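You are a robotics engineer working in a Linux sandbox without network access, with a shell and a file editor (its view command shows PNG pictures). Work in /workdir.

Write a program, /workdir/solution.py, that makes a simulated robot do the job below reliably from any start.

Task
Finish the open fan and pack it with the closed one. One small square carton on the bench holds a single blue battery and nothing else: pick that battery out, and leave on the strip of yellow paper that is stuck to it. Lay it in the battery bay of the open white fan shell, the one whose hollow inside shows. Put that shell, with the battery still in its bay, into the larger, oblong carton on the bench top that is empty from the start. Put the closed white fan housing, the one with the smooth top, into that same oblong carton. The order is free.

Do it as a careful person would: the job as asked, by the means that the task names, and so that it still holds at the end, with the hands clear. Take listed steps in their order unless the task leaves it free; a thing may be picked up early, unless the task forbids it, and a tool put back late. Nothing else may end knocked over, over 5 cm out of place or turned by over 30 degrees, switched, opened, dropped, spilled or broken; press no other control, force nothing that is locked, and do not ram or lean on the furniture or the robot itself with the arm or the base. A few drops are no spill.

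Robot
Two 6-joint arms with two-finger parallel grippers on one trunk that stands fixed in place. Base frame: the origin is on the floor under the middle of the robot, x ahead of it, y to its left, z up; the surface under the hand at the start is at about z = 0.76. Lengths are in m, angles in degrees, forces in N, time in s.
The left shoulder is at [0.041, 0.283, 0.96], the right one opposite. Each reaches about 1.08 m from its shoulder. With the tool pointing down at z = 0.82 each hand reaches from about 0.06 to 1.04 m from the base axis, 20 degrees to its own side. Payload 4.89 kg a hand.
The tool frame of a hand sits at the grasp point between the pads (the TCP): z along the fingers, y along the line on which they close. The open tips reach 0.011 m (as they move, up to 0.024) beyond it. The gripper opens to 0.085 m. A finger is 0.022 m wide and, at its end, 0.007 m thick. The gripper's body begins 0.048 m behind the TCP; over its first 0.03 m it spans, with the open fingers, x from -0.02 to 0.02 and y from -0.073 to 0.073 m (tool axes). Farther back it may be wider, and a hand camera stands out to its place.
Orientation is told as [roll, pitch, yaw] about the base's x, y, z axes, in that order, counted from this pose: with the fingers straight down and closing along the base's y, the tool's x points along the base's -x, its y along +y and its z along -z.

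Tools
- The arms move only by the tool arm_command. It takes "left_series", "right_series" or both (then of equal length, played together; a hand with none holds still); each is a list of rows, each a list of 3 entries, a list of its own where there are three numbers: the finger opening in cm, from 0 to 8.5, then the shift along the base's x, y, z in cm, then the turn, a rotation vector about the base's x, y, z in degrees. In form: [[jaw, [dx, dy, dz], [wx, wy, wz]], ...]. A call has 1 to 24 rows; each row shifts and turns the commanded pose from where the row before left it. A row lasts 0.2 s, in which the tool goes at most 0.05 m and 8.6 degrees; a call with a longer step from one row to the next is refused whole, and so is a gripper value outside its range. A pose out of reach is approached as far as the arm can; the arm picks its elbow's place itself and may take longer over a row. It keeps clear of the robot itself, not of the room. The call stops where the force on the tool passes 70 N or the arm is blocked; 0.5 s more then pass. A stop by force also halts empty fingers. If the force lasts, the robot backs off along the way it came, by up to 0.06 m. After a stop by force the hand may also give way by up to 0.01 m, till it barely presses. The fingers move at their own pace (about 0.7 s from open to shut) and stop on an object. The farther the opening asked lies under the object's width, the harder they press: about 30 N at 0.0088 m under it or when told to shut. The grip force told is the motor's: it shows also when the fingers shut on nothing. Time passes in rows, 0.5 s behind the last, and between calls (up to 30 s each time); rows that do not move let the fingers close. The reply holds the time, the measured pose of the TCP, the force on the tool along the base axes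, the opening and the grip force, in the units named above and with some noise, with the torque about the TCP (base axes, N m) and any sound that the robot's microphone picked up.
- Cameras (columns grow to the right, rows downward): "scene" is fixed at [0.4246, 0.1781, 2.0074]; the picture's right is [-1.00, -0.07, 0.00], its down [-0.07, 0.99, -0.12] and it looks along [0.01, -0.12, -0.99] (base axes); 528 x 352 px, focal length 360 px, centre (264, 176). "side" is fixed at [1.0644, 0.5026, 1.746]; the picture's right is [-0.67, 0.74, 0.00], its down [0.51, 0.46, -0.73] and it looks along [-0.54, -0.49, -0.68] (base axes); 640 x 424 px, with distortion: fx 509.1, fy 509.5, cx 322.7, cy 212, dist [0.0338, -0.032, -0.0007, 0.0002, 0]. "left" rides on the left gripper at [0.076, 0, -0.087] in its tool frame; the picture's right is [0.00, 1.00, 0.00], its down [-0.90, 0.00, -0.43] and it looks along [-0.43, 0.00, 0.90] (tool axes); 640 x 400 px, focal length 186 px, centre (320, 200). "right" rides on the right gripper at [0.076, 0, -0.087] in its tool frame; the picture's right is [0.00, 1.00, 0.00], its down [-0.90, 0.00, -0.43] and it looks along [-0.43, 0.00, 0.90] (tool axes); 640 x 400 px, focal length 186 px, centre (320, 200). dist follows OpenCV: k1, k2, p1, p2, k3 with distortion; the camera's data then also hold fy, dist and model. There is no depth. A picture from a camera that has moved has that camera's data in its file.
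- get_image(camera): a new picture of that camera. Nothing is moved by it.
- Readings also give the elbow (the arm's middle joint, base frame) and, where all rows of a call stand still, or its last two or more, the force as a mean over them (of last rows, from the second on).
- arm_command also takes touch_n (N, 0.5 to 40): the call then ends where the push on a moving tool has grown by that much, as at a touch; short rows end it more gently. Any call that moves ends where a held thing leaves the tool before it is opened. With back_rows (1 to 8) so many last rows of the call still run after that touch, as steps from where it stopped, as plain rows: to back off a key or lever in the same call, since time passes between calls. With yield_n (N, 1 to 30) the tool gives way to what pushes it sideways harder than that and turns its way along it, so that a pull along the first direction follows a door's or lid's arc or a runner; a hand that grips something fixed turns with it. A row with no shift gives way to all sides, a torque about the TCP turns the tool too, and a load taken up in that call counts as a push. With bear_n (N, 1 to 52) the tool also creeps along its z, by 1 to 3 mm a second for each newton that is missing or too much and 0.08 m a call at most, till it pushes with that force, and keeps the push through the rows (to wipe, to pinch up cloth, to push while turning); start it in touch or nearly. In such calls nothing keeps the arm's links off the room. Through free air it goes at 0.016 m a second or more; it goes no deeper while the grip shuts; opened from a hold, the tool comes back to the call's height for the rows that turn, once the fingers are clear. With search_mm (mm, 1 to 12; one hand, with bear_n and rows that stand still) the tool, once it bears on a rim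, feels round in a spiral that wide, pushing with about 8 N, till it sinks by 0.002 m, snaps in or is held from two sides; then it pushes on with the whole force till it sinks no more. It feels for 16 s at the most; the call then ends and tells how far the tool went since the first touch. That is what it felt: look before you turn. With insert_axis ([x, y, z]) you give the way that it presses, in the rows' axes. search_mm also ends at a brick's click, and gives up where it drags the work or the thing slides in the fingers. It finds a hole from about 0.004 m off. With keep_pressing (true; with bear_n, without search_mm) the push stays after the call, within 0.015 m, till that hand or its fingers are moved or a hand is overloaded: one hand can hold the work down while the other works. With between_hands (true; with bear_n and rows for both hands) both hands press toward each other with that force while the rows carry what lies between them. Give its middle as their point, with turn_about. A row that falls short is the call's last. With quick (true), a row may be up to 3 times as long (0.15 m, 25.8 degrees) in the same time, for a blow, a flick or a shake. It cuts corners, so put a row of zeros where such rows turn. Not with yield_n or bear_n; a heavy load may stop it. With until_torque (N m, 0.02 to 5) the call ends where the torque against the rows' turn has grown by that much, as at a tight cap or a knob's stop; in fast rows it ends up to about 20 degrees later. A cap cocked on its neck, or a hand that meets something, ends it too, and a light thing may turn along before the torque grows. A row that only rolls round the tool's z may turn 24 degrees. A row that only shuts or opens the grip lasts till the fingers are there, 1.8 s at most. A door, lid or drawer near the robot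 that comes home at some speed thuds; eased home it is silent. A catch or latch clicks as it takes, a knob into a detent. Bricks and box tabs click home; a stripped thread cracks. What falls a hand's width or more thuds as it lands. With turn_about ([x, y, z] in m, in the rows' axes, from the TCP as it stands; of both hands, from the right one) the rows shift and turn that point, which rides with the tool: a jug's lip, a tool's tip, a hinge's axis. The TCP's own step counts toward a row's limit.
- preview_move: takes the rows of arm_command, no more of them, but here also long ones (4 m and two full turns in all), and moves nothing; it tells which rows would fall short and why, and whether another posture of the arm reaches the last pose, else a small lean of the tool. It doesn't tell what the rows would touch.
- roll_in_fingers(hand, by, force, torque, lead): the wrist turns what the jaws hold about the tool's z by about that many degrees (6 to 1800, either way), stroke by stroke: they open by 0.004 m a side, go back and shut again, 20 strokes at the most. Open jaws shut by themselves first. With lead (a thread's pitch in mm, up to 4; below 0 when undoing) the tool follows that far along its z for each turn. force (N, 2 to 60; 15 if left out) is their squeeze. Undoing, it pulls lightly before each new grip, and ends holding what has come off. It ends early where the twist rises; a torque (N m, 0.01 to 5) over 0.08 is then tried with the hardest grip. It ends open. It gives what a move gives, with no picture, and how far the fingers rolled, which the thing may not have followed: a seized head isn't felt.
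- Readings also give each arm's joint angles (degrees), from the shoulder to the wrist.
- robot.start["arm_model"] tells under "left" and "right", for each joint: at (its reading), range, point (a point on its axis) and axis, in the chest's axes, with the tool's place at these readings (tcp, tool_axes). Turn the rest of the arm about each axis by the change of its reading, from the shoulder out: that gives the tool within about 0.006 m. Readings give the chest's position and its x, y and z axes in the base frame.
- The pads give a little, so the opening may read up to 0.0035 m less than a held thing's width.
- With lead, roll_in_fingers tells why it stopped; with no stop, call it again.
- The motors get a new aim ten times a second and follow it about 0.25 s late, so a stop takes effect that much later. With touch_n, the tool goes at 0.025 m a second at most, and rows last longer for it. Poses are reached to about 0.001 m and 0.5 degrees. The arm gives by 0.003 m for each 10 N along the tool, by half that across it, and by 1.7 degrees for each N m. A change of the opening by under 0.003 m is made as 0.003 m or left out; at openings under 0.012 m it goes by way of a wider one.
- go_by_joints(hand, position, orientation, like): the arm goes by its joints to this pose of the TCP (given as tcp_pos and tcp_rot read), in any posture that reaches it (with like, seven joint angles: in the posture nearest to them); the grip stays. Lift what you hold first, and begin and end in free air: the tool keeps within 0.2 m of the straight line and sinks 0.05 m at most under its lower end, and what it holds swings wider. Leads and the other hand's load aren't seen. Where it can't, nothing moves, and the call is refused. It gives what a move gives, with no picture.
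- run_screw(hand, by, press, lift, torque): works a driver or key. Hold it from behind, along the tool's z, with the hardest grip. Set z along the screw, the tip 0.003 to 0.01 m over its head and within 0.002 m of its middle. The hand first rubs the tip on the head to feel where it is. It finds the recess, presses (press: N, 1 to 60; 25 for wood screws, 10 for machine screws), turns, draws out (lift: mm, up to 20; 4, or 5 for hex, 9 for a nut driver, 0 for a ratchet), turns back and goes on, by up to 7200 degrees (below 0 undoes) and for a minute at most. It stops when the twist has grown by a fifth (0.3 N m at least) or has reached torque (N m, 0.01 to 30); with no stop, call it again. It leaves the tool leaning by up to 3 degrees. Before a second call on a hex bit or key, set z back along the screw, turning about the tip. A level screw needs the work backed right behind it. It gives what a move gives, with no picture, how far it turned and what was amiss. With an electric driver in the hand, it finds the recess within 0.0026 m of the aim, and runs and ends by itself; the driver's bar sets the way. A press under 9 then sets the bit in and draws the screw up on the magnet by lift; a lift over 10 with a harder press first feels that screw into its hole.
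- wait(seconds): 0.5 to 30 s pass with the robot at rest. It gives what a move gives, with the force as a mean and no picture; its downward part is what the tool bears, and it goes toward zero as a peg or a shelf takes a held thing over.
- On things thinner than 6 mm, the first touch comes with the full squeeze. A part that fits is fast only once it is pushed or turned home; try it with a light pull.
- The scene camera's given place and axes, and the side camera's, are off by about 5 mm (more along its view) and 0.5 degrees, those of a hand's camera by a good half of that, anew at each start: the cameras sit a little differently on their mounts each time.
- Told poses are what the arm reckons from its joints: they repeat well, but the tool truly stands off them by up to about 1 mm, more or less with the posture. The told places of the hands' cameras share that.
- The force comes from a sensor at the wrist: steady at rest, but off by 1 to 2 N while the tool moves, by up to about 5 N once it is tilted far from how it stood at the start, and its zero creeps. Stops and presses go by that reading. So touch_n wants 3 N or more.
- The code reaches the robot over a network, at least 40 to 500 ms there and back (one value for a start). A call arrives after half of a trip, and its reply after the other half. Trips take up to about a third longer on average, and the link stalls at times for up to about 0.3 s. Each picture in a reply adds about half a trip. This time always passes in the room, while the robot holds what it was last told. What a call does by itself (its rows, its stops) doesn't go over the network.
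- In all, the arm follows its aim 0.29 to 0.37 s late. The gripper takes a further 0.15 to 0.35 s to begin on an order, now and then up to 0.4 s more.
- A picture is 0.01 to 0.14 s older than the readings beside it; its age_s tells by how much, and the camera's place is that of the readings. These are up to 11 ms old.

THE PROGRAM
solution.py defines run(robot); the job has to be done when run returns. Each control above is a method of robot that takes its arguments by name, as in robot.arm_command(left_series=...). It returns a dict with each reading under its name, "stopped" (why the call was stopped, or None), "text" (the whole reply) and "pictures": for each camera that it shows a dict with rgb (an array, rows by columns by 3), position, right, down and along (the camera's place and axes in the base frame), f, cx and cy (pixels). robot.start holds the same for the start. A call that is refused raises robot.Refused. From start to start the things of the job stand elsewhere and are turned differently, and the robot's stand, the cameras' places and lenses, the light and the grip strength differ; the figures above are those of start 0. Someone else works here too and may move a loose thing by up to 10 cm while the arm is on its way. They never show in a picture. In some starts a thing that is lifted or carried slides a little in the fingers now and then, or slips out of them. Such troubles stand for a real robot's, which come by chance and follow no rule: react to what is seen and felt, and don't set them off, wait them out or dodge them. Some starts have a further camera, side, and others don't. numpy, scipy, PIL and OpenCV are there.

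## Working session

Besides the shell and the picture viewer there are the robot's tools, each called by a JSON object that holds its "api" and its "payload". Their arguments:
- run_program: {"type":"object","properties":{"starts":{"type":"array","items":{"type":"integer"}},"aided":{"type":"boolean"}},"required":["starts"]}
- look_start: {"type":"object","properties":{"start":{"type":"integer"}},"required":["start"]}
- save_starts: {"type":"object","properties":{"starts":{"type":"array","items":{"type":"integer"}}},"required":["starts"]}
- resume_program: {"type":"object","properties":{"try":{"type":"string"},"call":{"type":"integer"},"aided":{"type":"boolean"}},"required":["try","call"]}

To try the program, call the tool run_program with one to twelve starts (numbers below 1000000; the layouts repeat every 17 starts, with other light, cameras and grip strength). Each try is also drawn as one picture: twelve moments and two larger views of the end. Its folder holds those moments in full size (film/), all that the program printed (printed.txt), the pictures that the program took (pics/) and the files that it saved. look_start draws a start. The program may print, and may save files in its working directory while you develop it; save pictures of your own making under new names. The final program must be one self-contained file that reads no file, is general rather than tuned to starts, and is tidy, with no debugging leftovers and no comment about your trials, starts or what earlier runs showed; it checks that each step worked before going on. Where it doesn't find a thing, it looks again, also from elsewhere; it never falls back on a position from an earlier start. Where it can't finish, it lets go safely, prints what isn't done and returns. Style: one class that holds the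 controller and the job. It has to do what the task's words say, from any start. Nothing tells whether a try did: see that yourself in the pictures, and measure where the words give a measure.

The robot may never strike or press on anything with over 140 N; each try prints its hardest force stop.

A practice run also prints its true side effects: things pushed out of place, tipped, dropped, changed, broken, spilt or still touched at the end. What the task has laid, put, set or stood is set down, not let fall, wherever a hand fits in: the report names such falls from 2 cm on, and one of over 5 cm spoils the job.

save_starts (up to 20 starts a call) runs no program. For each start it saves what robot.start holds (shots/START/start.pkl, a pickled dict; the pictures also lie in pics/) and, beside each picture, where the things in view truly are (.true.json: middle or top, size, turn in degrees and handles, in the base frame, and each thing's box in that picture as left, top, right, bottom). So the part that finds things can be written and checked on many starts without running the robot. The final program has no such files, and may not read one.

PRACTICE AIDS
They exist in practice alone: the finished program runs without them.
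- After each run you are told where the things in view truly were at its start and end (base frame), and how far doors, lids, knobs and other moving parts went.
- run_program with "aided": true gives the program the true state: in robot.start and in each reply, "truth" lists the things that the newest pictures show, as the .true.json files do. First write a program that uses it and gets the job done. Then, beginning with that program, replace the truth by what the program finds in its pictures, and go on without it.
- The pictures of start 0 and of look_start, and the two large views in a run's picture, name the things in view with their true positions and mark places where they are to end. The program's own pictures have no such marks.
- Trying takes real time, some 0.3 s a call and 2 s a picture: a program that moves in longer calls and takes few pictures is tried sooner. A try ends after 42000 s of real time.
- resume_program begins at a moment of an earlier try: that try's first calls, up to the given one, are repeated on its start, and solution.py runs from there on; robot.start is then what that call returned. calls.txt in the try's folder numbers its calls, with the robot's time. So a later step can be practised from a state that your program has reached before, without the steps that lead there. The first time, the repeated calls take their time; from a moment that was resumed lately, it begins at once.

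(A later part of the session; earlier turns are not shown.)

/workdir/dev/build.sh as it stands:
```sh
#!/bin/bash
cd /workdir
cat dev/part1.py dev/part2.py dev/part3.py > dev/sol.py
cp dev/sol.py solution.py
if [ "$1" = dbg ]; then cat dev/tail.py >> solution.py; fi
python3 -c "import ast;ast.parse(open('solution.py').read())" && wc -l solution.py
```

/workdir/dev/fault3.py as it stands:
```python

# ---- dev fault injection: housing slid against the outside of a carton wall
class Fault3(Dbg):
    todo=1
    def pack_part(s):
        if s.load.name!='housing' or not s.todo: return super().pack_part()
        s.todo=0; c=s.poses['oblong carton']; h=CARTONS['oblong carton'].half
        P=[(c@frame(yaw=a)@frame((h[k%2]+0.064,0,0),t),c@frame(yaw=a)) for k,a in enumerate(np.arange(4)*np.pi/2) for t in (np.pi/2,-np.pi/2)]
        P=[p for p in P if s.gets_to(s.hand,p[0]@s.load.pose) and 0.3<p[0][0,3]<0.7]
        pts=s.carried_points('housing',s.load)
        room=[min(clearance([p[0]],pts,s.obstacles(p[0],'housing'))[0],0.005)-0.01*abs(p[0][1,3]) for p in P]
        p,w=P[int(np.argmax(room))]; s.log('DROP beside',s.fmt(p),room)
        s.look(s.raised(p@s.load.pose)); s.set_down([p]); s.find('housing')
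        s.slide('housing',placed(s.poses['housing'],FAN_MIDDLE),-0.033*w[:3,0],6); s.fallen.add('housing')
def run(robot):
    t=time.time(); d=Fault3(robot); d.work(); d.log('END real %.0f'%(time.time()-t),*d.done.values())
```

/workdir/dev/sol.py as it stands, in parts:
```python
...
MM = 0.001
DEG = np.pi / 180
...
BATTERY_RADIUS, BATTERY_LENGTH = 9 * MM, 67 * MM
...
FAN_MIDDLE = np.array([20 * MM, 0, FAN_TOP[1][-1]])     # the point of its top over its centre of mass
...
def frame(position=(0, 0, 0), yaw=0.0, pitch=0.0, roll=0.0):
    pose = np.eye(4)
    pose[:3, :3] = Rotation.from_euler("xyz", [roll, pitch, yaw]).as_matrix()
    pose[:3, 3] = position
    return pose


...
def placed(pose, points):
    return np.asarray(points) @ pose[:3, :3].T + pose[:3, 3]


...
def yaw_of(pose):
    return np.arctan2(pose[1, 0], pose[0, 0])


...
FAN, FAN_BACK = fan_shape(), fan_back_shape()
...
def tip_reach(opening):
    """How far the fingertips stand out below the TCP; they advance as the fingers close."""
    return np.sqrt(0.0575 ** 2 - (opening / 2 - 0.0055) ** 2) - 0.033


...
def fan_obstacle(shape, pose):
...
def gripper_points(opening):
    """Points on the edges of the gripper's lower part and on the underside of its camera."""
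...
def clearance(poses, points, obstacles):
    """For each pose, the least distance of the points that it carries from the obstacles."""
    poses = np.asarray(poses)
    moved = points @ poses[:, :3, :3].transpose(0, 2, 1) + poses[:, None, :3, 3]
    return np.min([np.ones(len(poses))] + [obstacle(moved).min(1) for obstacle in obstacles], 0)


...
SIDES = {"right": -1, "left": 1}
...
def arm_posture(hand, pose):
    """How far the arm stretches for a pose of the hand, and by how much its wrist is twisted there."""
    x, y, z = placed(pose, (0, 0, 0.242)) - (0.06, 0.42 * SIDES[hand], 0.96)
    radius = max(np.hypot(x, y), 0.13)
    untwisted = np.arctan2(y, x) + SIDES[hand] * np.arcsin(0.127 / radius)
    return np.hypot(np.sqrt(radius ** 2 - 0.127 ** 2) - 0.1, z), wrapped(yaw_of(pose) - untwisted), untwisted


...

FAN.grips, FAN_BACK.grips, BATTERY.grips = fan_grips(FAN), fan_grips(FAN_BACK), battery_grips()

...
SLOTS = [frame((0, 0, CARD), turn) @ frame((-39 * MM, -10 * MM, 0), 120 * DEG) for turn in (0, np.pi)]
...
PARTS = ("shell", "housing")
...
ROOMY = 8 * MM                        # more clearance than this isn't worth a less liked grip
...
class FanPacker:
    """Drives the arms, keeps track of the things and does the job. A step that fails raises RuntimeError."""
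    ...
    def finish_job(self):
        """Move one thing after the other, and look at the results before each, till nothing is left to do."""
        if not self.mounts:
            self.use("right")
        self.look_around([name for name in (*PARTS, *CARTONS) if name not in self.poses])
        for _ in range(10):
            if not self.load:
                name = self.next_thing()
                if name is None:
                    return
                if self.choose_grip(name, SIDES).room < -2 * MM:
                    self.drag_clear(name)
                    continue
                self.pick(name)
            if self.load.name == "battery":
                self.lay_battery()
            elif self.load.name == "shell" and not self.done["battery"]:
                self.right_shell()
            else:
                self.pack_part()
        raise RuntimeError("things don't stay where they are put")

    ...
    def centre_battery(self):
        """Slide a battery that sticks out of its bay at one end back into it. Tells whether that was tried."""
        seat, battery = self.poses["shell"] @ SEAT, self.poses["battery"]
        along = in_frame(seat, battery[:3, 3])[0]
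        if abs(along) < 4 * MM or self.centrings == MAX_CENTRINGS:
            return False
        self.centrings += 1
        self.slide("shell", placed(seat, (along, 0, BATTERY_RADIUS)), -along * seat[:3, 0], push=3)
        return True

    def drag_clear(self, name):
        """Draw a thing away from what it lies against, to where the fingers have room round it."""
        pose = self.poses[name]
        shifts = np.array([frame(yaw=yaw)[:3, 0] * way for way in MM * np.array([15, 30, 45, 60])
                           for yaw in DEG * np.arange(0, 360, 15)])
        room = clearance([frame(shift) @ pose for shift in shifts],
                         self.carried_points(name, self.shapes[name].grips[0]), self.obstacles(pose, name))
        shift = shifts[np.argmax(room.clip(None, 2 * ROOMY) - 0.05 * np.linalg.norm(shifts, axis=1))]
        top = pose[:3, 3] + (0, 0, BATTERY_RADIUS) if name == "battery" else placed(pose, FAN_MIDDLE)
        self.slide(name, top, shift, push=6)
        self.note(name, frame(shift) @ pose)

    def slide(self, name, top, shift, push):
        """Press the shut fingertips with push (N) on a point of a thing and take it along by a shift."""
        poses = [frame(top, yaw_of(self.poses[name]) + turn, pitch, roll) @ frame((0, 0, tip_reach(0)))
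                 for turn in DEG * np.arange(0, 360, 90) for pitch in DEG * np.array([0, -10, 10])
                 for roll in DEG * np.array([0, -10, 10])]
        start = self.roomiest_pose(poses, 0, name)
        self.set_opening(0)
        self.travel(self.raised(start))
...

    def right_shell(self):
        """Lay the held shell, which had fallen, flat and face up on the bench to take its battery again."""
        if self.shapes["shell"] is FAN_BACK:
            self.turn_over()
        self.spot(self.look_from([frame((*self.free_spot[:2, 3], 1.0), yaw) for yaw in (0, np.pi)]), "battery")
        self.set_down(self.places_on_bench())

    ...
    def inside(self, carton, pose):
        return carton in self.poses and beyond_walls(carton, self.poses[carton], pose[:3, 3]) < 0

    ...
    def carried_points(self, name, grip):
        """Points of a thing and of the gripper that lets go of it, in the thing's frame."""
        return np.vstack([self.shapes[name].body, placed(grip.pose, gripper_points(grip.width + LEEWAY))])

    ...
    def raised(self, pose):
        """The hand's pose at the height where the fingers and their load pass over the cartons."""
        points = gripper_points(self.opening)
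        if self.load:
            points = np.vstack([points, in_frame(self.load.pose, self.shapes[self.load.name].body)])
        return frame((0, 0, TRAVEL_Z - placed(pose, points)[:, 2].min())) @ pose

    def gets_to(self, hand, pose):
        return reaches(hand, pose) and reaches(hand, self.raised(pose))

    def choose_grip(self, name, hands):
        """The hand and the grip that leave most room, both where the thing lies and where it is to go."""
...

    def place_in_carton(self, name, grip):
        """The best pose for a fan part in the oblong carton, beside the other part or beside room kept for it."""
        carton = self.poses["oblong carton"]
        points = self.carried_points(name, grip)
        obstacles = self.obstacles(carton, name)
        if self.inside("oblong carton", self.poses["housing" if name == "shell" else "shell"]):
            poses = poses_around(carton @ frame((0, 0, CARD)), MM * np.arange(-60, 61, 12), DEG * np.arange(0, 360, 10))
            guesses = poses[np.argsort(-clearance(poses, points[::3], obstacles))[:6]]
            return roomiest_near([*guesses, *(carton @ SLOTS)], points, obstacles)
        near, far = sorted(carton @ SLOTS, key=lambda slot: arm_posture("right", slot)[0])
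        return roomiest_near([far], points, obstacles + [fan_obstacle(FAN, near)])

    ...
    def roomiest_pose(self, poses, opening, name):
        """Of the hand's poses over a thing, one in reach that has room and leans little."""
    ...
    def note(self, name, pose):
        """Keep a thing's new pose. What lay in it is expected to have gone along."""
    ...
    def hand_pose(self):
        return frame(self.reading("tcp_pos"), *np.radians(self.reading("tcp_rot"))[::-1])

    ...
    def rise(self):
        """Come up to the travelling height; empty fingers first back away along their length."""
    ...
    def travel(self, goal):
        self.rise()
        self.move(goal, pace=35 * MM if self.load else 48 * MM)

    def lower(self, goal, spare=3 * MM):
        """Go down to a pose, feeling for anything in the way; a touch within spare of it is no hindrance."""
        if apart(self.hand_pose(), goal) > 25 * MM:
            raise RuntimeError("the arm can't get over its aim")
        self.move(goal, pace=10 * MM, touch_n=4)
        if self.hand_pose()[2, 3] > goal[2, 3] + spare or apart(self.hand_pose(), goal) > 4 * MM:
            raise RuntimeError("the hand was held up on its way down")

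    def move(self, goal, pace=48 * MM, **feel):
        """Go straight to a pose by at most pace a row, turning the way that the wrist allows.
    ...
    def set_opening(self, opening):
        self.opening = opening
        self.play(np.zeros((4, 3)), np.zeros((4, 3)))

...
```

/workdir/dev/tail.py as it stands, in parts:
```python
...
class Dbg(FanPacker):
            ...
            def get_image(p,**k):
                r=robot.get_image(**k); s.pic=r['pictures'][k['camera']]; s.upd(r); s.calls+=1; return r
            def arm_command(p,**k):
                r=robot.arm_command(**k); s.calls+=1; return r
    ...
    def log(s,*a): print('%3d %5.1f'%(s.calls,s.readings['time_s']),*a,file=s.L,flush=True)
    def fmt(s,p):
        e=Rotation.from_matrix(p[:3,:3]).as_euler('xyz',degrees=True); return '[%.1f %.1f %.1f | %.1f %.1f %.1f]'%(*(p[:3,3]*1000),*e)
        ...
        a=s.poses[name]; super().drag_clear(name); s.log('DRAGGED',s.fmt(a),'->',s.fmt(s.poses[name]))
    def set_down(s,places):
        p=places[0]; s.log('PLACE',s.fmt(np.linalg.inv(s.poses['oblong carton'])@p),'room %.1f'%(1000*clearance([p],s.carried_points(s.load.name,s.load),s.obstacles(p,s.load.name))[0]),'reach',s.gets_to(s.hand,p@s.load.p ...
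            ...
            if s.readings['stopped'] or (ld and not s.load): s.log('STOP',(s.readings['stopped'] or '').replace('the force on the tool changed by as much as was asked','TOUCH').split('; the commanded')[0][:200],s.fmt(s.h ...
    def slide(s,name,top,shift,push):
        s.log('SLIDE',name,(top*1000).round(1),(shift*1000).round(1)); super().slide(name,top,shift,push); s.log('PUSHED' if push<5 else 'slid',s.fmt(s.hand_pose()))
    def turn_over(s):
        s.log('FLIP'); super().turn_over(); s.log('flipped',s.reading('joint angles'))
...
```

{"api": "run_program", "payload": {"starts": [103,104], "aided": true}}

```text
start 103: the program ran to its end; ended at 233 s after 113 calls; force stops 0; side effects: none; picture: runs/019_start103/film.png
truly, at the start (base frame, m): taped coiled-lead battery middle [0.401, -0.24, 0.774], turned 0.0 degrees; battery bay top [0.42, -0.01, 0.762], turned 0.0 degrees; fan shell middle [0.427, -0.016, 0.773], turned 0.0 degrees; torn carton middle [0.486, 0.206, 0.797], turned -173.0 degrees; closed fan housing middle [0.688, -0.148, 0.772], turned 57.0 degrees; small carton middle [0.385, -0.205, 0.798], turned -88.0 degrees; battery lead middle [0.589, -0.269, 0.763]; battery middle [0.585, -0.12, 0.769], turned -96.0 degrees; fan wheel middle [0.497, -0.01, 0.772], turned to 0.0 degrees (shut 0.0, open 360.0); release sheet middle [0.44, -0.503, 0.76], its own corners [[0.392, -0.4, 0.76], [0.351, -0.575, 0.761], [0.488, -0.606, 0.762], [0.528, -0.431, 0.76]], 100% lying open; battery middle [0.491, -0.543, 0.769], turned -5.0 degrees
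truly, at the end (base frame, m): taped coiled-lead battery middle [0.471, 0.243, 0.776], turned 37.0 degrees; battery bay top [0.471, 0.244, 0.766], turned 37.0 degrees; fan shell middle [0.48, 0.244, 0.777], turned 37.0 degrees; torn carton middle [0.486, 0.207, 0.797], turned -173.0 degrees; closed fan housing middle [0.492, 0.17, 0.777], turned -143.0 degrees
truly, parts that move: fan wheel turns from 0 (shut) to 360 (open) degrees: 0 at the start, 0 to 0 on the way, 0 at the end; fan wheel turns from 0 (shut) to 360 (open) degrees: 0 at the start, 0 to 0 on the way, 0 at the end; fan wheel turns from 0 (shut) to 360 (open) degrees: -0 at the start, -0 to -0 on the way, -0 at the end; fan wheel turns from 0 (shut) to 360 (open) degrees: -0.1 at the start, -0.1 to -0.1 on the way, -0.1 at the end; fan wheel turns from 0 (shut) to 360 (open) degrees: -0.1 at the start, -0.1 to -0.1 on the way, -0.1 at the end; fan wheel turns from 0 (shut) to 360 (open) degrees: -0.2 at the start, -0.2 to -0.2 on the way, -0.2 at the end; fan wheel turns from 0 (shut) to 360 (open) degrees: -0.2 at the start, -0.2 to -0.2 on the way, -0.2 at the end; fan wheel turns from 0 (shut) to 360 (open) degrees: -0.2 at the start, -0.2 to -0.2 on the way, -0.2 at the end
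Done: the fan is finished and packed.

start 104: the program ran to its end; ended at 294 s after 123 calls; force stops 0; side effects: none; picture: runs/019_start104/film.png
truly, at the start (base frame, m): taped coiled-lead battery middle [0.402, -0.24, 0.774], turned 0.0 degrees; battery bay top [0.421, -0.01, 0.762], turned 0.0 degrees; fan shell middle [0.428, -0.016, 0.773], turned 0.0 degrees; torn carton middle [0.425, 0.295, 0.797], turned 142.0 degrees; closed fan housing middle [0.695, -0.521, 0.772], turned -116.0 degrees; battery lead middle [0.589, -0.269, 0.763]; small carton middle [0.385, -0.205, 0.798], turned -88.0 degrees; fan wheel middle [0.497, -0.01, 0.772], turned to 0.0 degrees (shut 0.0, open 360.0); battery middle [0.585, -0.12, 0.769], turned -96.0 degrees; release sheet middle [0.44, -0.503, 0.76], its own corners [[0.392, -0.4, 0.76], [0.352, -0.575, 0.761], [0.488, -0.606, 0.762], [0.528, -0.431, 0.76]], 100% lying open; battery middle [0.491, -0.543, 0.769], turned -5.0 degrees; battery lead middle [0.584, -0.537, 0.762]; battery middle [0.494, -0.572, 0.769], turned 6.0 degrees
truly, at the end (base frame, m): taped coiled-lead battery middle [0.439, 0.331, 0.776], turned -7.0 degrees; battery bay top [0.44, 0.332, 0.766], turned -8.0 degrees; fan shell middle [0.446, 0.326, 0.777], turned -8.0 degrees; torn carton middle [0.425, 0.295, 0.797], turned 142.0 degrees; closed fan housing middle [0.403, 0.263, 0.777], turned 172.0 degrees
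truly, parts that move: fan wheel turns from 0 (shut) to 360 (open) degrees: 0 at the start, 0 to 0.8 on the way, 0.8 at the end; fan wheel turns from 0 (shut) to 360 (open) degrees: 0 at the start, 0 to 0 on the way, 0 at the end; fan wheel turns from 0 (shut) to 360 (open) degrees: 0 at the start, 0 to 0 on the way, 0 at the end; fan wheel turns from 0 (shut) to 360 (open) degrees: 1.7 at the start, 1.7 to 1.7 on the way, 1.7 at the end; fan wheel turns from 0 (shut) to 360 (open) degrees: 0.2 at the start, 0.2 to 0.2 on the way, 0.2 at the end; fan wheel turns from 0 (shut) to 360 (open) degrees: 1.7 at the start, 1.7 to 1.7 on the way, 1.7 at the end; fan wheel turns from 0 (shut) to 360 (open) degrees: 1.7 at the start, 1.7 to 1.7 on the way, 1.7 at the end; fan wheel turns from 0 (shut) to 360 (open) degrees: 1.7 at the start, 1.7 to 1.7 on the way, 1.7 at the end
Setback: the housing isn't where it was.
Done: the fan is finished and packed.
```

```bash
cd /workdir; for d in $(ls -d runs/*_start10[34] | tail -2); do echo == $d; sed -n '/DROP/,$p' $d/log.txt | grep -v -E "spot oblong|LOOK|spot shell|seated" | cut -c1-200; done
```

```text
== runs/019_start103
 62 119.0 DROP beside [505.8 23.6 760.0 | 0.0 0.0 6.4] [np.float64(-0.0018692112708030375), np.float64(0.00014238468834646355), np.float64(0.00014238468834646355), np.float64(0.001787781487977963), np
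 66 133.1 PLACE [-184.0 0.0 0.0 | 0.0 0.0 -90.0] room 2.6 reach True goal [517.0 23.5 785.0 | -0.0 1.1 -173.9]
 69 141.2 STOP stopped in row 9 (right hand): TOUCH [516.5 23.3 786.7 | -0.1 1.0 -173.8] [-0.3, -0.8, 0.8] 0.0508 29.3
 70 143.1 JAW 56.9 -> 57.6 0.0N [516.6 23.3 786.7 | -0.1 1.0 -173.9] [0.2, -0.5, 0.1]
 75 154.3    spot housing [505.3 22.8 760.0 | 0.0 0.0 6.3] ERR(-1.2 0.1 0.0 -0.7) tilt 0
 75 154.3 SLIDE housing [525.2  25.  783.5] [-3.7 32.8 -0. ]
 76 157.1 JAW 0.0 -> 0.0 23.1N [544.7 28.3 889.8 | 0.1 0.0 6.5] [0.3, -0.2, 0.6]
 79 164.2 STOP stopped in row 10 (right hand): TOUCH [524.8 24.9 809.3 | -0.2 -0.3 6.5] [0.2, -0.3, 1.2] 0.0 23.3
 82 170.2 slid [520.8 57.7 887.6 | 0.2 0.0 6.5]
 88 176.9    spot housing [505.2 22.7 760.0 | 0.0 0.0 6.3] ERR(-1.3 0.1 0.0 -0.7) tilt 0
 88 176.9 GRIP housing right [0.0 0.0 27.1 | 0.0 0.0 180.0] open 59 w 50.1 room 3.3
 92 191.4    spot housing [505.2 23.6 760.0 | 0.0 0.0 6.2] ERR(-1.2 0.9 0.0 -0.8) tilt 0
 93 193.4 HOLD housing [0.0 0.0 27.1 | 0.0 0.0 180.0] [32.5, 34.4, 0.0, 101.3, 135.7, 89.9, -153.6] others [[586.0, -120.0]]
 94 195.3 JAW 37.1 -> 48.8 29.6N [505.1 23.3 787.9 | 0.0 0.0 -173.8] [-0.4, -0.7, 1.8]
 98 205.5 PLACE [-38.5 -10.9 4.0 | 0.0 0.0 120.0] room 11.0 reach True goal [502.1 170.4 789.9 | -0.0 1.2 36.2]
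101 214.1 STOP stopped in row 8 (right hand): TOUCH [501.9 170.8 791.9 | -0.0 1.0 36.1] [0.6, -0.2, 1.4] 0.0488 29.9
102 216.1 JAW 55.1 -> 54.8 0.0N [501.9 170.8 792.0 | 0.0 1.1 36.1] [0.8, -0.2, 0.5]
110 224.5    spot housing [500.5 171.0 764.0 | 0.0 0.0 -143.6] ERR(-0.5 -1.4 0.0 -0.6) tilt 0
113 232.8 END real 330 True True True
== runs/019_start104
 62 139.3 DROP beside [312.6 148.1 760.0 | 0.0 0.0 141.8] [np.float64(0.0005418421902464671), np.float64(0.000541842190246481), np.float64(0.00010886721858372221)]
 65 148.1 PLACE [-184.0 0.0 0.0 | 0.0 0.0 90.0] room 1.1 reach True goal [302.9 156.0 784.9 | -0.0 1.0 -38.4]
 68 156.9 STOP stopped in row 5 (right hand): TOUCH [302.5 155.5 789.2 | 0.2 1.0 -38.6] [-0.5, 0.4, 0.2] 0.0507 38.6
 69 159.3 JAW 56.9 -> 57.6 0.1N [302.5 155.5 789.2 | 0.2 1.1 -38.6] [0.0, 0.3, 0.1]
 74 171.4    spot housing [311.7 148.1 760.0 | 0.0 0.0 141.6] ERR(-1.4 0.4 0.0 -0.4) tilt 0
 74 171.4 SLIDE housing [296.1 160.5 783.5] [20.4 25.9 -0. ]
 75 174.8 JAW 0.0 -> 0.0 28.6N [280.5 172.2 889.9 | 0.2 -0.1 141.9] [0.1, 0.1, -0.2]
 78 185.7 STOP stopped in row 10 (right hand): TOUCH [295.5 160.3 809.1 | 0.1 0.0 51.3] [-0.2, 0.6, 0.7] 0.0 28.8
 81 192.5 slid [315.7 186.7 887.0 | -0.1 0.5 51.8]
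 88 207.3    spot housing [311.6 148.0 760.0 | 0.0 0.0 141.7] ERR(-1.3 0.6 0.0 -0.3) tilt 0
 88 207.3 GRIP housing right [-20.0 0.0 27.7 | 0.0 0.0 180.0] open 55 w 46.4 room 3.1
 92 222.6    spot housing [337.8 53.2 760.0 | 0.0 0.0 138.1] ERR(-1.5 1.3 0.0 -0.9) tilt 0
 92 222.6 SETBACK the housing isn't where it was
100 239.3    spot housing [339.3 53.1 760.0 | 0.0 0.0 138.5] ERR(-2.7 0.4 0.0 -0.5) tilt 0
100 239.3 GRIP housing right [10.0 0.0 26.7 | 0.0 0.0 180.0] open 72 w 51.9 room 53.7
103 247.6    spot housing [338.8 53.1 760.0 | 0.0 0.0 138.5] ERR(-2.3 0.7 0.0 -0.5) tilt 0
104 250.4 HOLD housing [10.0 0.0 26.7 | 0.0 0.0 180.0] [46.4, 27.2, 0.0, 115.2, 142.7, 90.1, 87.8] others [[586.0, -124.0]]
105 252.8 JAW 38.9 -> 50.4 38.0N [332.0 59.5 786.4 | -0.1 -0.3 -42.0] [-0.5, 0.0, 0.9]
108 258.6 PLACE [-38.5 -10.9 4.0 | 0.0 0.0 120.0] room 11.0 reach True goal [402.0 258.4 787.7 | -0.0 1.0 -8.6]
111 269.2 STOP stopped in row 6 (right hand): TOUCH [402.0 257.4 791.2 | 0.3 0.8 -8.6] [-0.2, 0.1, -0.7] 0.0504 37.9
112 271.1 JAW 56.9 -> 57.3 0.0N [402.1 257.4 791.3 | -0.2 0.9 -8.6] [0.0, 0.2, 0.1]
120 284.2    spot housing [410.4 255.1 764.0 | 0.0 0.0 171.9] ERR(-1.6 1.1 0.0 -0.1) tilt 0
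123 293.8 END real 392 True True True
```

```bash
cd /workdir; sed -n 76,83p runs/019_start103/calls.txt; cat > solution.py <<'E'
import numpy as np
def run(robot):
    def hp(r): return [t['centre'] for t in r.get('truth') or [] if 'housing' in t['name']]
    r=robot.start; print(r['right_tcp_pos'],r['right_force'])
    sgn=1
    for n in (6,12,20,30):
        r=robot.arm_command(right_series=[[0,[0,0,0],[0,0,0]]]*6,bear_n=n,keep_pressing=True)
        a=r['right_force']
        r=robot.arm_command(right_series=[[0,[0,0.15*sgn,0],[0,0,0]]]*6,bear_n=n,keep_pressing=True)
        print(n,a,r['right_tcp_pos'],r['right_force'],r['stopped'],hp(robot.get_image(camera='scene')),hp(robot.get_image(camera='right')))
        sgn=-sgn
    robot.arm_command(right_series=[[0,[0,0,2],[0,0,0]]]*4)
E
grep -n "def poke" -A22 dev/part3_v015.py; grep -n "def push_battery_home" -A32 dev/part3_v015.py
```

```text
76 157.1 s arm_command
77 158.2 s arm_command
78 161.6 s arm_command
79 164.2 s arm_command
80 167.3 s arm_command
81 168.6 s arm_command
82 170.2 s arm_command
83 172.3 s arm_command
186:    def poke(self, pose):
187-        """Bring the shut fingers down to a pose."""
188-        self.set_opening(0)
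189-        self.travel(self.raised(pose))
190-        self.lower(frame((0, 0, 15 * MM)) @ pose)
191-        self.lower(pose)
192-
193-    def pack_part(self):
194-        """Set the held fan part down in the oblong carton, or where another grip can take it on."""
195-        for _ in range(4):
196-            carton = self.poses["oblong carton"]
197-            goal = self.place_in_carton(self.load.name, self.load)
198-            view = self.look(drawn_in(self.hand, self.raised(goal @ self.load.pose)))
199-            if not self.spot(view, "oblong carton"):
200-                self.look_around(["oblong carton"])
201-            if apart(carton, self.poses["oblong carton"]) < 15 * MM:
202-                break
203-        else:
204-            raise RuntimeError("the oblong carton doesn't stay in its place")
205-        for name in PARTS:
206-            if name != self.load.name and self.inside("oblong carton", self.poses[name]):
207-                self.spot(view, name)
208-        self.set_down([self.place_in_carton(self.load.name, self.load),
147:    def push_battery_home(self):
148-        """Push a battery that sticks out behind its bay forward with shut fingers. Tells whether it did."""
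149-        shell = self.poses["shell"]
150-        along = in_frame(shell, self.poses["battery"][:3, 3])[0]
151-        if along > SEAT[0, 3] - 3 * MM or self.pushes >= MAX_PUSHES:
152-            return False
153-        gap = 3 * MM
154-        x = along - BATTERY_LENGTH / 2 - gap - 11 * MM
155-        tips = (x, np.interp(x, FAN_X, (FAN_LEFT + FAN_RIGHT) / 2), 16 * MM)
156-        poses = [shell @ frame(tips, yaw, pitch, roll) @ frame((0, 0, tip_reach(0)))
157-                 for yaw in (0, np.pi) for pitch in DEG * np.array([0, -5, 5]) for roll in DEG * np.arange(-10, 11, 5)]
158-        start = self.roomiest_pose(poses, 0, "shell")
159-        if start is None:
160-            return False
161-        self.pushes += 1
162-        self.poke(start)
163-        self.move(frame(shell[:3, 0] * (SEAT[0, 3] - along + gap)) @ start, pace=2 * MM, touch_n=4)
164-        self.rise()
165-        return True
166-
167-    def drag_clear(self, name):
168-        """Draw a fan part away from what it lies against, with shut fingertips pressed on its top."""
169-        pose = self.poses[name]
170-        shifts = np.array([frame(yaw=yaw)[:3, 0] * way for way in MM * np.array([15, 30, 45, 60])
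171-                           for yaw in DEG * np.arange(0, 360, 15)])
172-        room = clearance([frame(shift) @ pose for shift in shifts], self.carried_points(name, self.shapes[name].grips[0]),
173-                         self.obstacles(pose, name))
174-        shift = shifts[np.argmax(room.clip(None, 2 * ROOMY) - 0.05 * np.linalg.norm(shifts, axis=1))]
175-        top = placed(pose, (FAN_BALANCE, 0, FAN_TOP[1][-1]))
176-        start = self.roomiest_pose([frame(top, yaw_of(pose) + turn) @ frame((0, 0, tip_reach(0)))
177-                                    for turn in DEG * np.arange(0, 360, 45)], 0, name)
178-        if start is None:
179-            raise RuntimeError(f"the fingertips can't get at the {name}")
```

{"api": "resume_program", "payload": {"try": "019_start103", "call": 79, "aided": true}}

```text
start 103: the program ran to its end; ended at 182 s after 17 calls; force stops 0; side effects: none; picture: runs/020_start103/film.png
truly, at the start (base frame, m): taped coiled-lead battery middle [0.401, -0.24, 0.774], turned 0.0 degrees; battery bay top [0.42, -0.01, 0.762], turned 0.0 degrees; fan shell middle [0.427, -0.016, 0.773], turned 0.0 degrees; torn carton middle [0.486, 0.206, 0.797], turned -173.0 degrees; closed fan housing middle [0.688, -0.148, 0.772], turned 57.0 degrees; small carton middle [0.385, -0.205, 0.798], turned -88.0 degrees; battery lead middle [0.589, -0.269, 0.763]; battery middle [0.585, -0.12, 0.769], turned -96.0 degrees; fan wheel middle [0.497, -0.01, 0.772], turned to 0.0 degrees (shut 0.0, open 360.0); release sheet middle [0.44, -0.503, 0.76], its own corners [[0.392, -0.4, 0.76], [0.351, -0.575, 0.761], [0.488, -0.606, 0.762], [0.528, -0.431, 0.76]], 100% lying open; battery middle [0.491, -0.543, 0.769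], turned -5.0 degrees
truly, at the end (base frame, m): taped coiled-lead battery middle [0.471, 0.242, 0.776], turned 37.0 degrees; battery bay top [0.471, 0.243, 0.766], turned 37.0 degrees; fan shell middle [0.48, 0.243, 0.777], turned 37.0 degrees; torn carton middle [0.486, 0.206, 0.797], turned -173.0 degrees; closed fan housing middle [0.514, 0.018, 0.773], turned 7.0 degrees; fan wheel middle [0.582, 0.031, 0.772], turned to -2.8 degrees (shut 0.0, open 360.0); battery middle [0.585, -0.12, 0.769], turned -96.0 degrees; fan wheel middle [0.532, 0.288, 0.776], turned to -0.2 degrees (shut 0.0, open 360.0); small carton middle [0.385, -0.205, 0.798], turned -88.0 degrees; battery lead middle [0.589, -0.269, 0.763]
truly, parts that move: fan wheel turns from 0 (shut) to 360 (open) degrees: 0 at the start, 0 to 0 on the way, 0 at the end; fan wheel turns from 0 (shut) to 360 (open) degrees: 0 at the start, 0 to 0 on the way, 0 at the end; fan wheel turns from 0 (shut) to 360 (open) degrees: -0 at the start, -0 to -0 on the way, -0 at the end; fan wheel turns from 0 (shut) to 360 (open) degrees: -0.1 at the start, -0.1 to -0.1 on the way, -0.1 at the end; fan wheel turns from 0 (shut) to 360 (open) degrees: -0.1 at the start, -0.1 to -0.1 on the way, -0.1 at the end; fan wheel turns from 0 (shut) to 360 (open) degrees: -0.2 at the start, -0.2 to -0.2 on the way, -0.2 at the end; fan wheel turns from 0 (shut) to 360 (open) degrees: -0.2 at the start, -0.2 to -0.2 on the way, -0.2 at the end; fan wheel turns from 0 (shut) to 360 (open) degrees: -0.2 at the start, -0.2 to -0.2 on the way, -0.2 at the end
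[0.5247, 0.0248, 0.8094] [0.2, -0.3, 1.2]
6 [-0.8, -0.9, 5.7] [0.5241, 0.0338, 0.8094] [-1.2, -3.0, 7.0] None [[0.513, 0.018, 0.773]] [[0.513, 0.018, 0.773]]
12 [-2.4, -4.7, 11.8] [0.5248, 0.0281, 0.8092] [-1.3, 6.0, 12.1] None [[0.514, 0.018, 0.773]] [[0.514, 0.018, 0.773]]
20 [-3.2, 5.8, 20.8] [0.5246, 0.0314, 0.8093] [-3.1, -11.8, 21.1] None [[0.513, 0.018, 0.773]] [[0.513, 0.018, 0.773]]
30 [-3.8, -14.7, 29.8] [0.5247, 0.0305, 0.8093] [-5.6, 7.5, 29.2] None [[0.514, 0.018, 0.773]] [[0.514, 0.018, 0.773]]
```

```bash
cd /workdir/dev; cp part3.py part3_v019.py; cp part2.py part2_v019.py
python3 - <<'E'
s=open('part3.py').read()
a=s.index('        self.centrings += 1\n'); b=s.index('    def right_shell(self):')
s=s[:a]+'''        self.centrings += 1
        top = self.roomiest_pose(fingertip_poses(placed(seat, (along, 0, BATTERY_RADIUS)), yaw_of(seat)), 0, "shell")
        self.poke(frame((0, 0, 12 * MM)) @ top)
        self.move(frame((0, 0, -6 * MM)) @ top, pace=1.5 * MM, touch_n=3)
        self.move(frame(-along * seat[:3, 0]) @ self.hand_pose(), pace=2 * MM, bear_n=3)
        self.rise()
        return True

    def push_clear(self, name):
        """Push a fan part away from what it lies against, so that the fingers get room round it."""
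        start, end, expected = self.choose_push(name)
        self.poke(start)
        self.move(end, pace=4 * MM, touch_n=4)
        self.note(name, expected)
        self.rise()

    def poke(self, pose):
        """Bring the shut fingers down to a pose."""
        self.set_opening(0)
        self.travel(self.raised(pose))
        self.lower(pose)

'''+s[b:]
s=s.replace('''                if self.choose_grip(name, SIDES).room < -2 * MM:
                    self.drag_clear(name)''','''                if name in PARTS and self.choose_grip(name, SIDES).room < -2 * MM:
                    self.push_clear(name)''')
a=s.index('    def place_in_carton(self, name, grip):')
s=s[:a]+'''    def choose_push(self, name):
        """The hand's first and last pose in the push that frees a fan part best, and the part's pose after it."""
        pose, shape = self.poses[name], self.shapes[name]
        obstacles, fingers = self.obstacles(pose, name), gripper_points(0)
        pushes = [(point, normal, way) for point, normal in zip(*shape.sketch) for way in MM * np.array([20, 40])][::3]
        results = [pose @ pushed(point, -way * normal) for point, normal, way in pushes]
        room = np.mean([clearance(results, self.carried_points(name, grip), obstacles).clip(None, 2 * ROOMY)
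                        for grip in shape.grips[:60:6]], 0)
        for best in np.argsort(-room):
            point, normal, way = pushes[best]
            starts = fingertip_poses(placed(pose, (*point + 18 * MM * normal, 6 * MM)), yaw_of(pose))
            ends = frame(-(way + 6 * MM) * pose[:3, :2] @ normal) @ starts
            space = np.minimum(clearance(starts, fingers, obstacles + [fan_obstacle(shape, pose)]),
                               clearance(ends, fingers, obstacles))
            for start, end in zip(starts[space > 3 * MM], ends[space > 3 * MM]):
                if self.gets_to(self.hand, start) and self.gets_to(self.hand, end):
                    return start, end, results[best]
        raise RuntimeError(f"the fingers can't get at the {name}")

'''+s[a:]
open('part3.py','w').write(s)
s=open('part2.py').read()
a=s.index('FAN.grips, FAN_BACK.grips')
s=s[:a]+'''def fingertip_poses(point, yaw):
    """Poses of the hand that have the tips of its shut fingers at a point, the upright ones first."""
    leans = DEG * np.array([(0, 0), (-10, 0), (10, 0), (0, -10), (0, 10)])
    return np.array([frame(point, yaw + turn, pitch, roll) @ frame((0, 0, tip_reach(0)))
                     for pitch, roll in leans for turn in DEG * np.arange(0, 360, 30)])


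def pushed(point, shift):
    """How a fan part slides and turns when a point of its rim is pushed along; all in the part's own axes."""
    middle, inertia = FAN_MIDDLE[:2], (45 * MM) ** 2
    lever = point - middle
    slide = (inertia * shift + lever * (lever @ shift)) / (inertia + lever @ lever)
    return frame((*middle + slide, 0), np.linalg.det([lever, slide]) / inertia) @ frame((*-middle, 0))


'''+s[a:]
open('part2.py','w').write(s)
E
./build.sh; cat > t_push.py <<'E'
import time,sys,types
exec(open('sol.py').read())
rng=np.random.default_rng(int(sys.argv[1]) if len(sys.argv)>1 else 0)
P=FanPacker(types.SimpleNamespace(start={})); P.hand='right'; P.opening=0
res=[]
while len(res)<25:
    P.poses={'oblong carton':frame((0.45,0.25,.76),rng.uniform(0,3.14)),'square carton':frame((.385,-.205,.76))}
    P.poses['shell']=P.poses['oblong carton']@SLOTS[0]; P.done['battery']=True
    h=frame((rng.uniform(.3,.7),rng.uniform(-.1,.2),.76),rng.uniform(0,6.28)); P.poses['housing']=h
    if P.inside('oblong carton',h): continue
    gap=clearance([h],FAN.body,P.obstacles(h,'housing'))[0]
    if not 0<gap<0.03: continue
    r=[P.choose_grip('housing',SIDES).room]
    if r[0]>-0.002: continue
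    t=time.time(); g=[]
    while r[-1]<-0.002 and len(r)<6:
        try: a,b,e=P.choose_push('housing')
        except RuntimeError as x: r.append(-1); break
        g.append(round(1000*clearance([e],FAN.body,P.obstacles(h,'housing'))[0]))
        P.poses['housing']=e; r.append(P.choose_grip('housing',SIDES).room)
    res.append(r[-1]>-0.002); print('gap %.0f'%(gap*1000),np.round(np.array(r)*1000),g,'%.1fs'%(time.time()-t),flush=True)
print(np.mean(res))
E
timeout 550 python3 t_push.py
```

```text
1215 solution.py
gap 6 [-12.   0.] [3] 1.2s
gap 5 [-4.  4.] [31] 1.1s
gap 10 [-13.  -2.   4.] [14, 24] 2.7s
gap 21 [-7.  5.] [14] 1.4s
gap 8 [-6. -1.] [21] 1.6s
gap 14 [-4.  8.] [11] 1.2s
gap 13 [-7. -7.  0.] [19, 17] 2.9s
gap 5 [-6.  9.] [27] 1.1s
gap 8 [-13.  -5.   0.] [8, 24] 2.7s
gap 7 [-12. -11.  -8.   1.] [-1, 1, -6] 4.5s
gap 18 [-10.   8.] [18] 1.3s
gap 11 [-12.   5.] [4] 1.3s
gap 1 [-7.  0.] [-6] 1.3s
gap 1 [-7.  1.] [-6] 1.4s
gap 6 [-9.  8.] [-1] 1.5s
gap 9 [-14.   0.] [-2] 1.4s
gap 3 [-10.   9.] [0] 1.4s
gap 5 [-10.  -6.  -1.] [5, 7] 3.1s
gap 7 [-5.  8.] [-2] 1.3s
gap 14 [-11.   2.] [11] 1.5s
gap 10 [-10.  -2.   5.] [26, 24] 2.8s
gap 3 [-8.  6.] [-9] 1.4s
gap 19 [-10.   6.] [15] 1.3s
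gap 2 [-7.  8.] [-9] 1.5s
```

```bash
cd /workdir/dev; grep -n "def choose_push" -A22 part3.py; python3 - <<'E'
s=open('part3.py').read()
s=s.replace('''        for best in np.argsort(-room):
            point, normal, way = pushes[best]
''','''        jammed = clearance(results, shape.body, obstacles) < -2 * MM
        for best in np.argsort(jammed - room):
            point, normal, way = pushes[best]
''')
open('part3.py','w').write(s)
E
./build.sh; sed -i 's/len(res)<25/len(res)<20/' t_push.py; time timeout 280 python3 t_push.py 1
```

```text
339:    def choose_push(self, name):
340-        """The hand's first and last pose in the push that frees a fan part best, and the part's pose after it."""
341-        pose, shape = self.poses[name], self.shapes[name]
342-        obstacles, fingers = self.obstacles(pose, name), gripper_points(0)
343-        pushes = [(point, normal, way) for point, normal in zip(*shape.sketch) for way in MM * np.array([20, 40])][::3]
344-        results = [pose @ pushed(point, -way * normal) for point, normal, way in pushes]
345-        room = np.mean([clearance(results, self.carried_points(name, grip), obstacles).clip(None, 2 * ROOMY)
346-                        for grip in shape.grips[:60:6]], 0)
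347-        for best in np.argsort(-room):
348-            point, normal, way = pushes[best]
349-            starts = fingertip_poses(placed(pose, (*point + 18 * MM * normal, 6 * MM)), yaw_of(pose))
350-            ends = frame(-(way + 6 * MM) * pose[:3, :2] @ normal) @ starts
351-            space = np.minimum(clearance(starts, fingers, obstacles + [fan_obstacle(shape, pose)]),
352-                               clearance(ends, fingers, obstacles))
353-            for start, end in zip(starts[space > 3 * MM], ends[space > 3 * MM]):
354-                if self.gets_to(self.hand, start) and self.gets_to(self.hand, end):
355-                    return start, end, results[best]
356-        raise RuntimeError(f"the fingers can't get at the {name}")
357-
358-    def place_in_carton(self, name, grip):
359-        """The best pose for a fan part in the oblong carton, beside the other part or beside room kept for it."""
360-        carton = self.poses["oblong carton"]
361-        points = self.carried_points(name, grip)
1216 solution.py
gap 14 [-11.  -8.   4.] [16, 9] 2.9s
gap 7 [-8.  0.] [19] 1.3s
gap 1 [-6.  6.] [9] 1.6s
gap 16 [-3.  9.] [12] 1.4s
gap 10 [-12.   7.] [6] 1.4s
gap 2 [-8. 10.] [15] 1.3s
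gap 11 [-12.   4.] [4] 1.4s
real	4m40.007s
user	4m27.845s
sys	0m12.217s
```

```bash
cd /workdir/dev; python3 - <<'E'
s=open('fault3.py').read()
s=s.replace("s.slide('housing',placed(s.poses['housing'],FAN_MIDDLE),-0.033*w[:3,0],6); s.fallen.add('housing')",
"q=frame(placed(s.poses['housing'],(0.02,0,0.006))+0.046*w[:3,0],yaw_of(w))@frame((0,0,tip_reach(0))); q=min([q,q@frame(yaw=np.pi)],key=lambda p:abs(arm_posture(s.hand,p)[1]))\n        s.poke(q); s.move(frame(-0.032*w[:3,0])@q,pace=.004,touch_n=4); s.rise(); s.fallen.add('housing')")
open('fault3.py','w').write(s)
s=open('tail.py').read()
a=s.index('    def drag_clear'); b=s.index('    def set_down')
s=s[:a]+'''    def choose_push(s,name):
        a,b,e=super().choose_push(name); s.log('PUSH',s.fmt(a),'->',s.fmt(b),'part',s.fmt(s.poses[name]),'->',s.fmt(e)); return a,b,e
'''+s[b:]
a=s.index('    def slide'); b=s.index('    def turn_over')
s=s[:a]+'''    def centre_battery(s):
        r=super().centre_battery()
        if r: s.log('PUSHED',s.fmt(s.hand_pose()))
        return r
'''+s[b:]
open('tail.py','w').write(s)
E
./build.sh dbg; cat fault3.py >> ../solution.py
```

```text
1288 solution.py
```

{"api": "run_program", "payload": {"starts": [103,104], "aided": true}}

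```text
start 103: the program ran to its end; ended at 716 s after 305 calls; force stops 0; side effects: none; picture: runs/021_start103/film.png
truly, at the start (base frame, m): taped coiled-lead battery middle [0.401, -0.24, 0.774], turned 0.0 degrees; battery bay top [0.42, -0.01, 0.762], turned 0.0 degrees; fan shell middle [0.427, -0.016, 0.773], turned 0.0 degrees; torn carton middle [0.486, 0.206, 0.797], turned -173.0 degrees; closed fan housing middle [0.688, -0.148, 0.772], turned 57.0 degrees; small carton middle [0.385, -0.205, 0.798], turned -88.0 degrees; battery lead middle [0.589, -0.269, 0.763]; battery middle [0.585, -0.12, 0.769], turned -96.0 degrees; fan wheel middle [0.497, -0.01, 0.772], turned to 0.0 degrees (shut 0.0, open 360.0); release sheet middle [0.44, -0.503, 0.76], its own corners [[0.392, -0.4, 0.76], [0.351, -0.575, 0.761], [0.488, -0.606, 0.762], [0.528, -0.431, 0.76]], 100% lying open; battery middle [0.491, -0.543, 0.769], turned -5.0 degrees
truly, at the end (base frame, m): taped coiled-lead battery middle [0.471, 0.242, 0.776], turned 36.0 degrees; battery bay top [0.47, 0.243, 0.766], turned 37.0 degrees; fan shell middle [0.479, 0.242, 0.777], turned 37.0 degrees; torn carton middle [0.486, 0.206, 0.797], turned -173.0 degrees; closed fan housing middle [0.48, 0.022, 0.773], turned 1.0 degrees
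truly, parts that move: fan wheel turns from 0 (shut) to 360 (open) degrees: 0 at the start, 0 to 0 on the way, 0 at the end; fan wheel turns from 0 (shut) to 360 (open) degrees: 0 at the start, -0.1 to 0 on the way, -0.1 at the end; fan wheel turns from 0 (shut) to 360 (open) degrees: -0 at the start, -0 to -0 on the way, -0 at the end; fan wheel turns from 0 (shut) to 360 (open) degrees: -0.1 at the start, -0.1 to -0.1 on the way, -0.1 at the end; fan wheel turns from 0 (shut) to 360 (open) degrees: -0.2 at the start, -0.2 to -0.2 on the way, -0.2 at the end; fan wheel turns from 0 (shut) to 360 (open) degrees: -0.2 at the start, -0.2 to -0.2 on the way, -0.2 at the end; fan wheel turns from 0 (shut) to 360 (open) degrees: -0.2 at the start, -0.2 to -0.2 on the way, -0.2 at the end; fan wheel turns from 0 (shut) to 360 (open) degrees: -0.2 at the start, -0.2 to -0.2 on the way, -0.2 at the end
Setback: the housing isn't where it was.
Setback: the housing isn't where it was.
Setback: the housing isn't where it was.
Setback: the housing isn't where it was.
Setback: the housing isn't where it was.
Setback: the housing isn't where it was.
Setback: the housing isn't where it was.
Setback: the housing isn't where it was.
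Setback: the housing isn't where it was.
Setback: the housing isn't where it was.
Setback: the housing isn't where it was.
Setback: the housing isn't where it was.
Setback: the housing isn't where it was.
Setback: the housing isn't where it was.
Setback: the housing isn't where it was.
Setback: the housing isn't where it was.
Not done: the housing isn't in the oblong carton.

start 104: the program ran to its end; ended at 601 s after 245 calls; force stops 0; side effects: none; picture: runs/021_start104/film.png
truly, at the start (base frame, m): taped coiled-lead battery middle [0.402, -0.24, 0.774], turned 0.0 degrees; battery bay top [0.421, -0.01, 0.762], turned 0.0 degrees; fan shell middle [0.428, -0.016, 0.773], turned 0.0 degrees; torn carton middle [0.425, 0.295, 0.797], turned 142.0 degrees; closed fan housing middle [0.695, -0.521, 0.772], turned -116.0 degrees; battery lead middle [0.589, -0.269, 0.763]; small carton middle [0.385, -0.205, 0.798], turned -88.0 degrees; fan wheel middle [0.497, -0.01, 0.772], turned to 0.0 degrees (shut 0.0, open 360.0); battery middle [0.585, -0.12, 0.769], turned -96.0 degrees; release sheet middle [0.44, -0.503, 0.76], its own corners [[0.392, -0.4, 0.76], [0.352, -0.575, 0.761], [0.488, -0.606, 0.762], [0.528, -0.431, 0.76]], 100% lying open; battery middle [0.491, -0.543, 0.769], turned -5.0 degrees; battery lead middle [0.584, -0.537, 0.762]; battery middle [0.494, -0.572, 0.769], turned 6.0 degrees
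truly, at the end (base frame, m): taped coiled-lead battery middle [0.439, 0.334, 0.776], turned -8.0 degrees; battery bay top [0.439, 0.332, 0.766], turned -8.0 degrees; fan shell middle [0.445, 0.326, 0.777], turned -8.0 degrees; torn carton middle [0.425, 0.295, 0.797], turned 142.0 degrees; closed fan housing middle [0.321, 0.176, 0.773], turned 141.0 degrees
truly, parts that move: fan wheel turns from 0 (shut) to 360 (open) degrees: 0 at the start, 0 to 0.8 on the way, 0.8 at the end; fan wheel turns from 0 (shut) to 360 (open) degrees: 0 at the start, 0 to 0 on the way, 0 at the end; fan wheel turns from 0 (shut) to 360 (open) degrees: 0 at the start, 0 to 0 on the way, 0 at the end; fan wheel turns from 0 (shut) to 360 (open) degrees: 1.7 at the start, 1.7 to 1.7 on the way, 1.7 at the end; fan wheel turns from 0 (shut) to 360 (open) degrees: 0.1 at the start, 0.1 to 0.1 on the way, 0.1 at the end; fan wheel turns from 0 (shut) to 360 (open) degrees: 1.7 at the start, 1.7 to 1.7 on the way, 1.7 at the end; fan wheel turns from 0 (shut) to 360 (open) degrees: 1.7 at the start, 1.7 to 1.7 on the way, 1.7 at the end; fan wheel turns from 0 (shut) to 360 (open) degrees: 1.7 at the start, 1.7 to 1.7 on the way, 1.7 at the end
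Setback: the hand was held up on its way down.
Setback: the hand was held up on its way down.
Setback: the hand was held up on its way down.
Setback: the hand was held up on its way down.
Setback: the hand was held up on its way down.
Setback: the hand was held up on its way down.
Setback: the hand was held up on its way down.
Setback: the hand was held up on its way down.
Setback: the hand was held up on its way down.
Setback: the hand was held up on its way down.
Setback: the hand was held up on its way down.
Setback: the hand was held up on its way down.
Setback: the hand was held up on its way down.
Setback: the hand was held up on its way down.
Setback: the hand was held up on its way down.
Setback: the hand was held up on its way down.
Not done: the housing isn't in the oblong carton.
```

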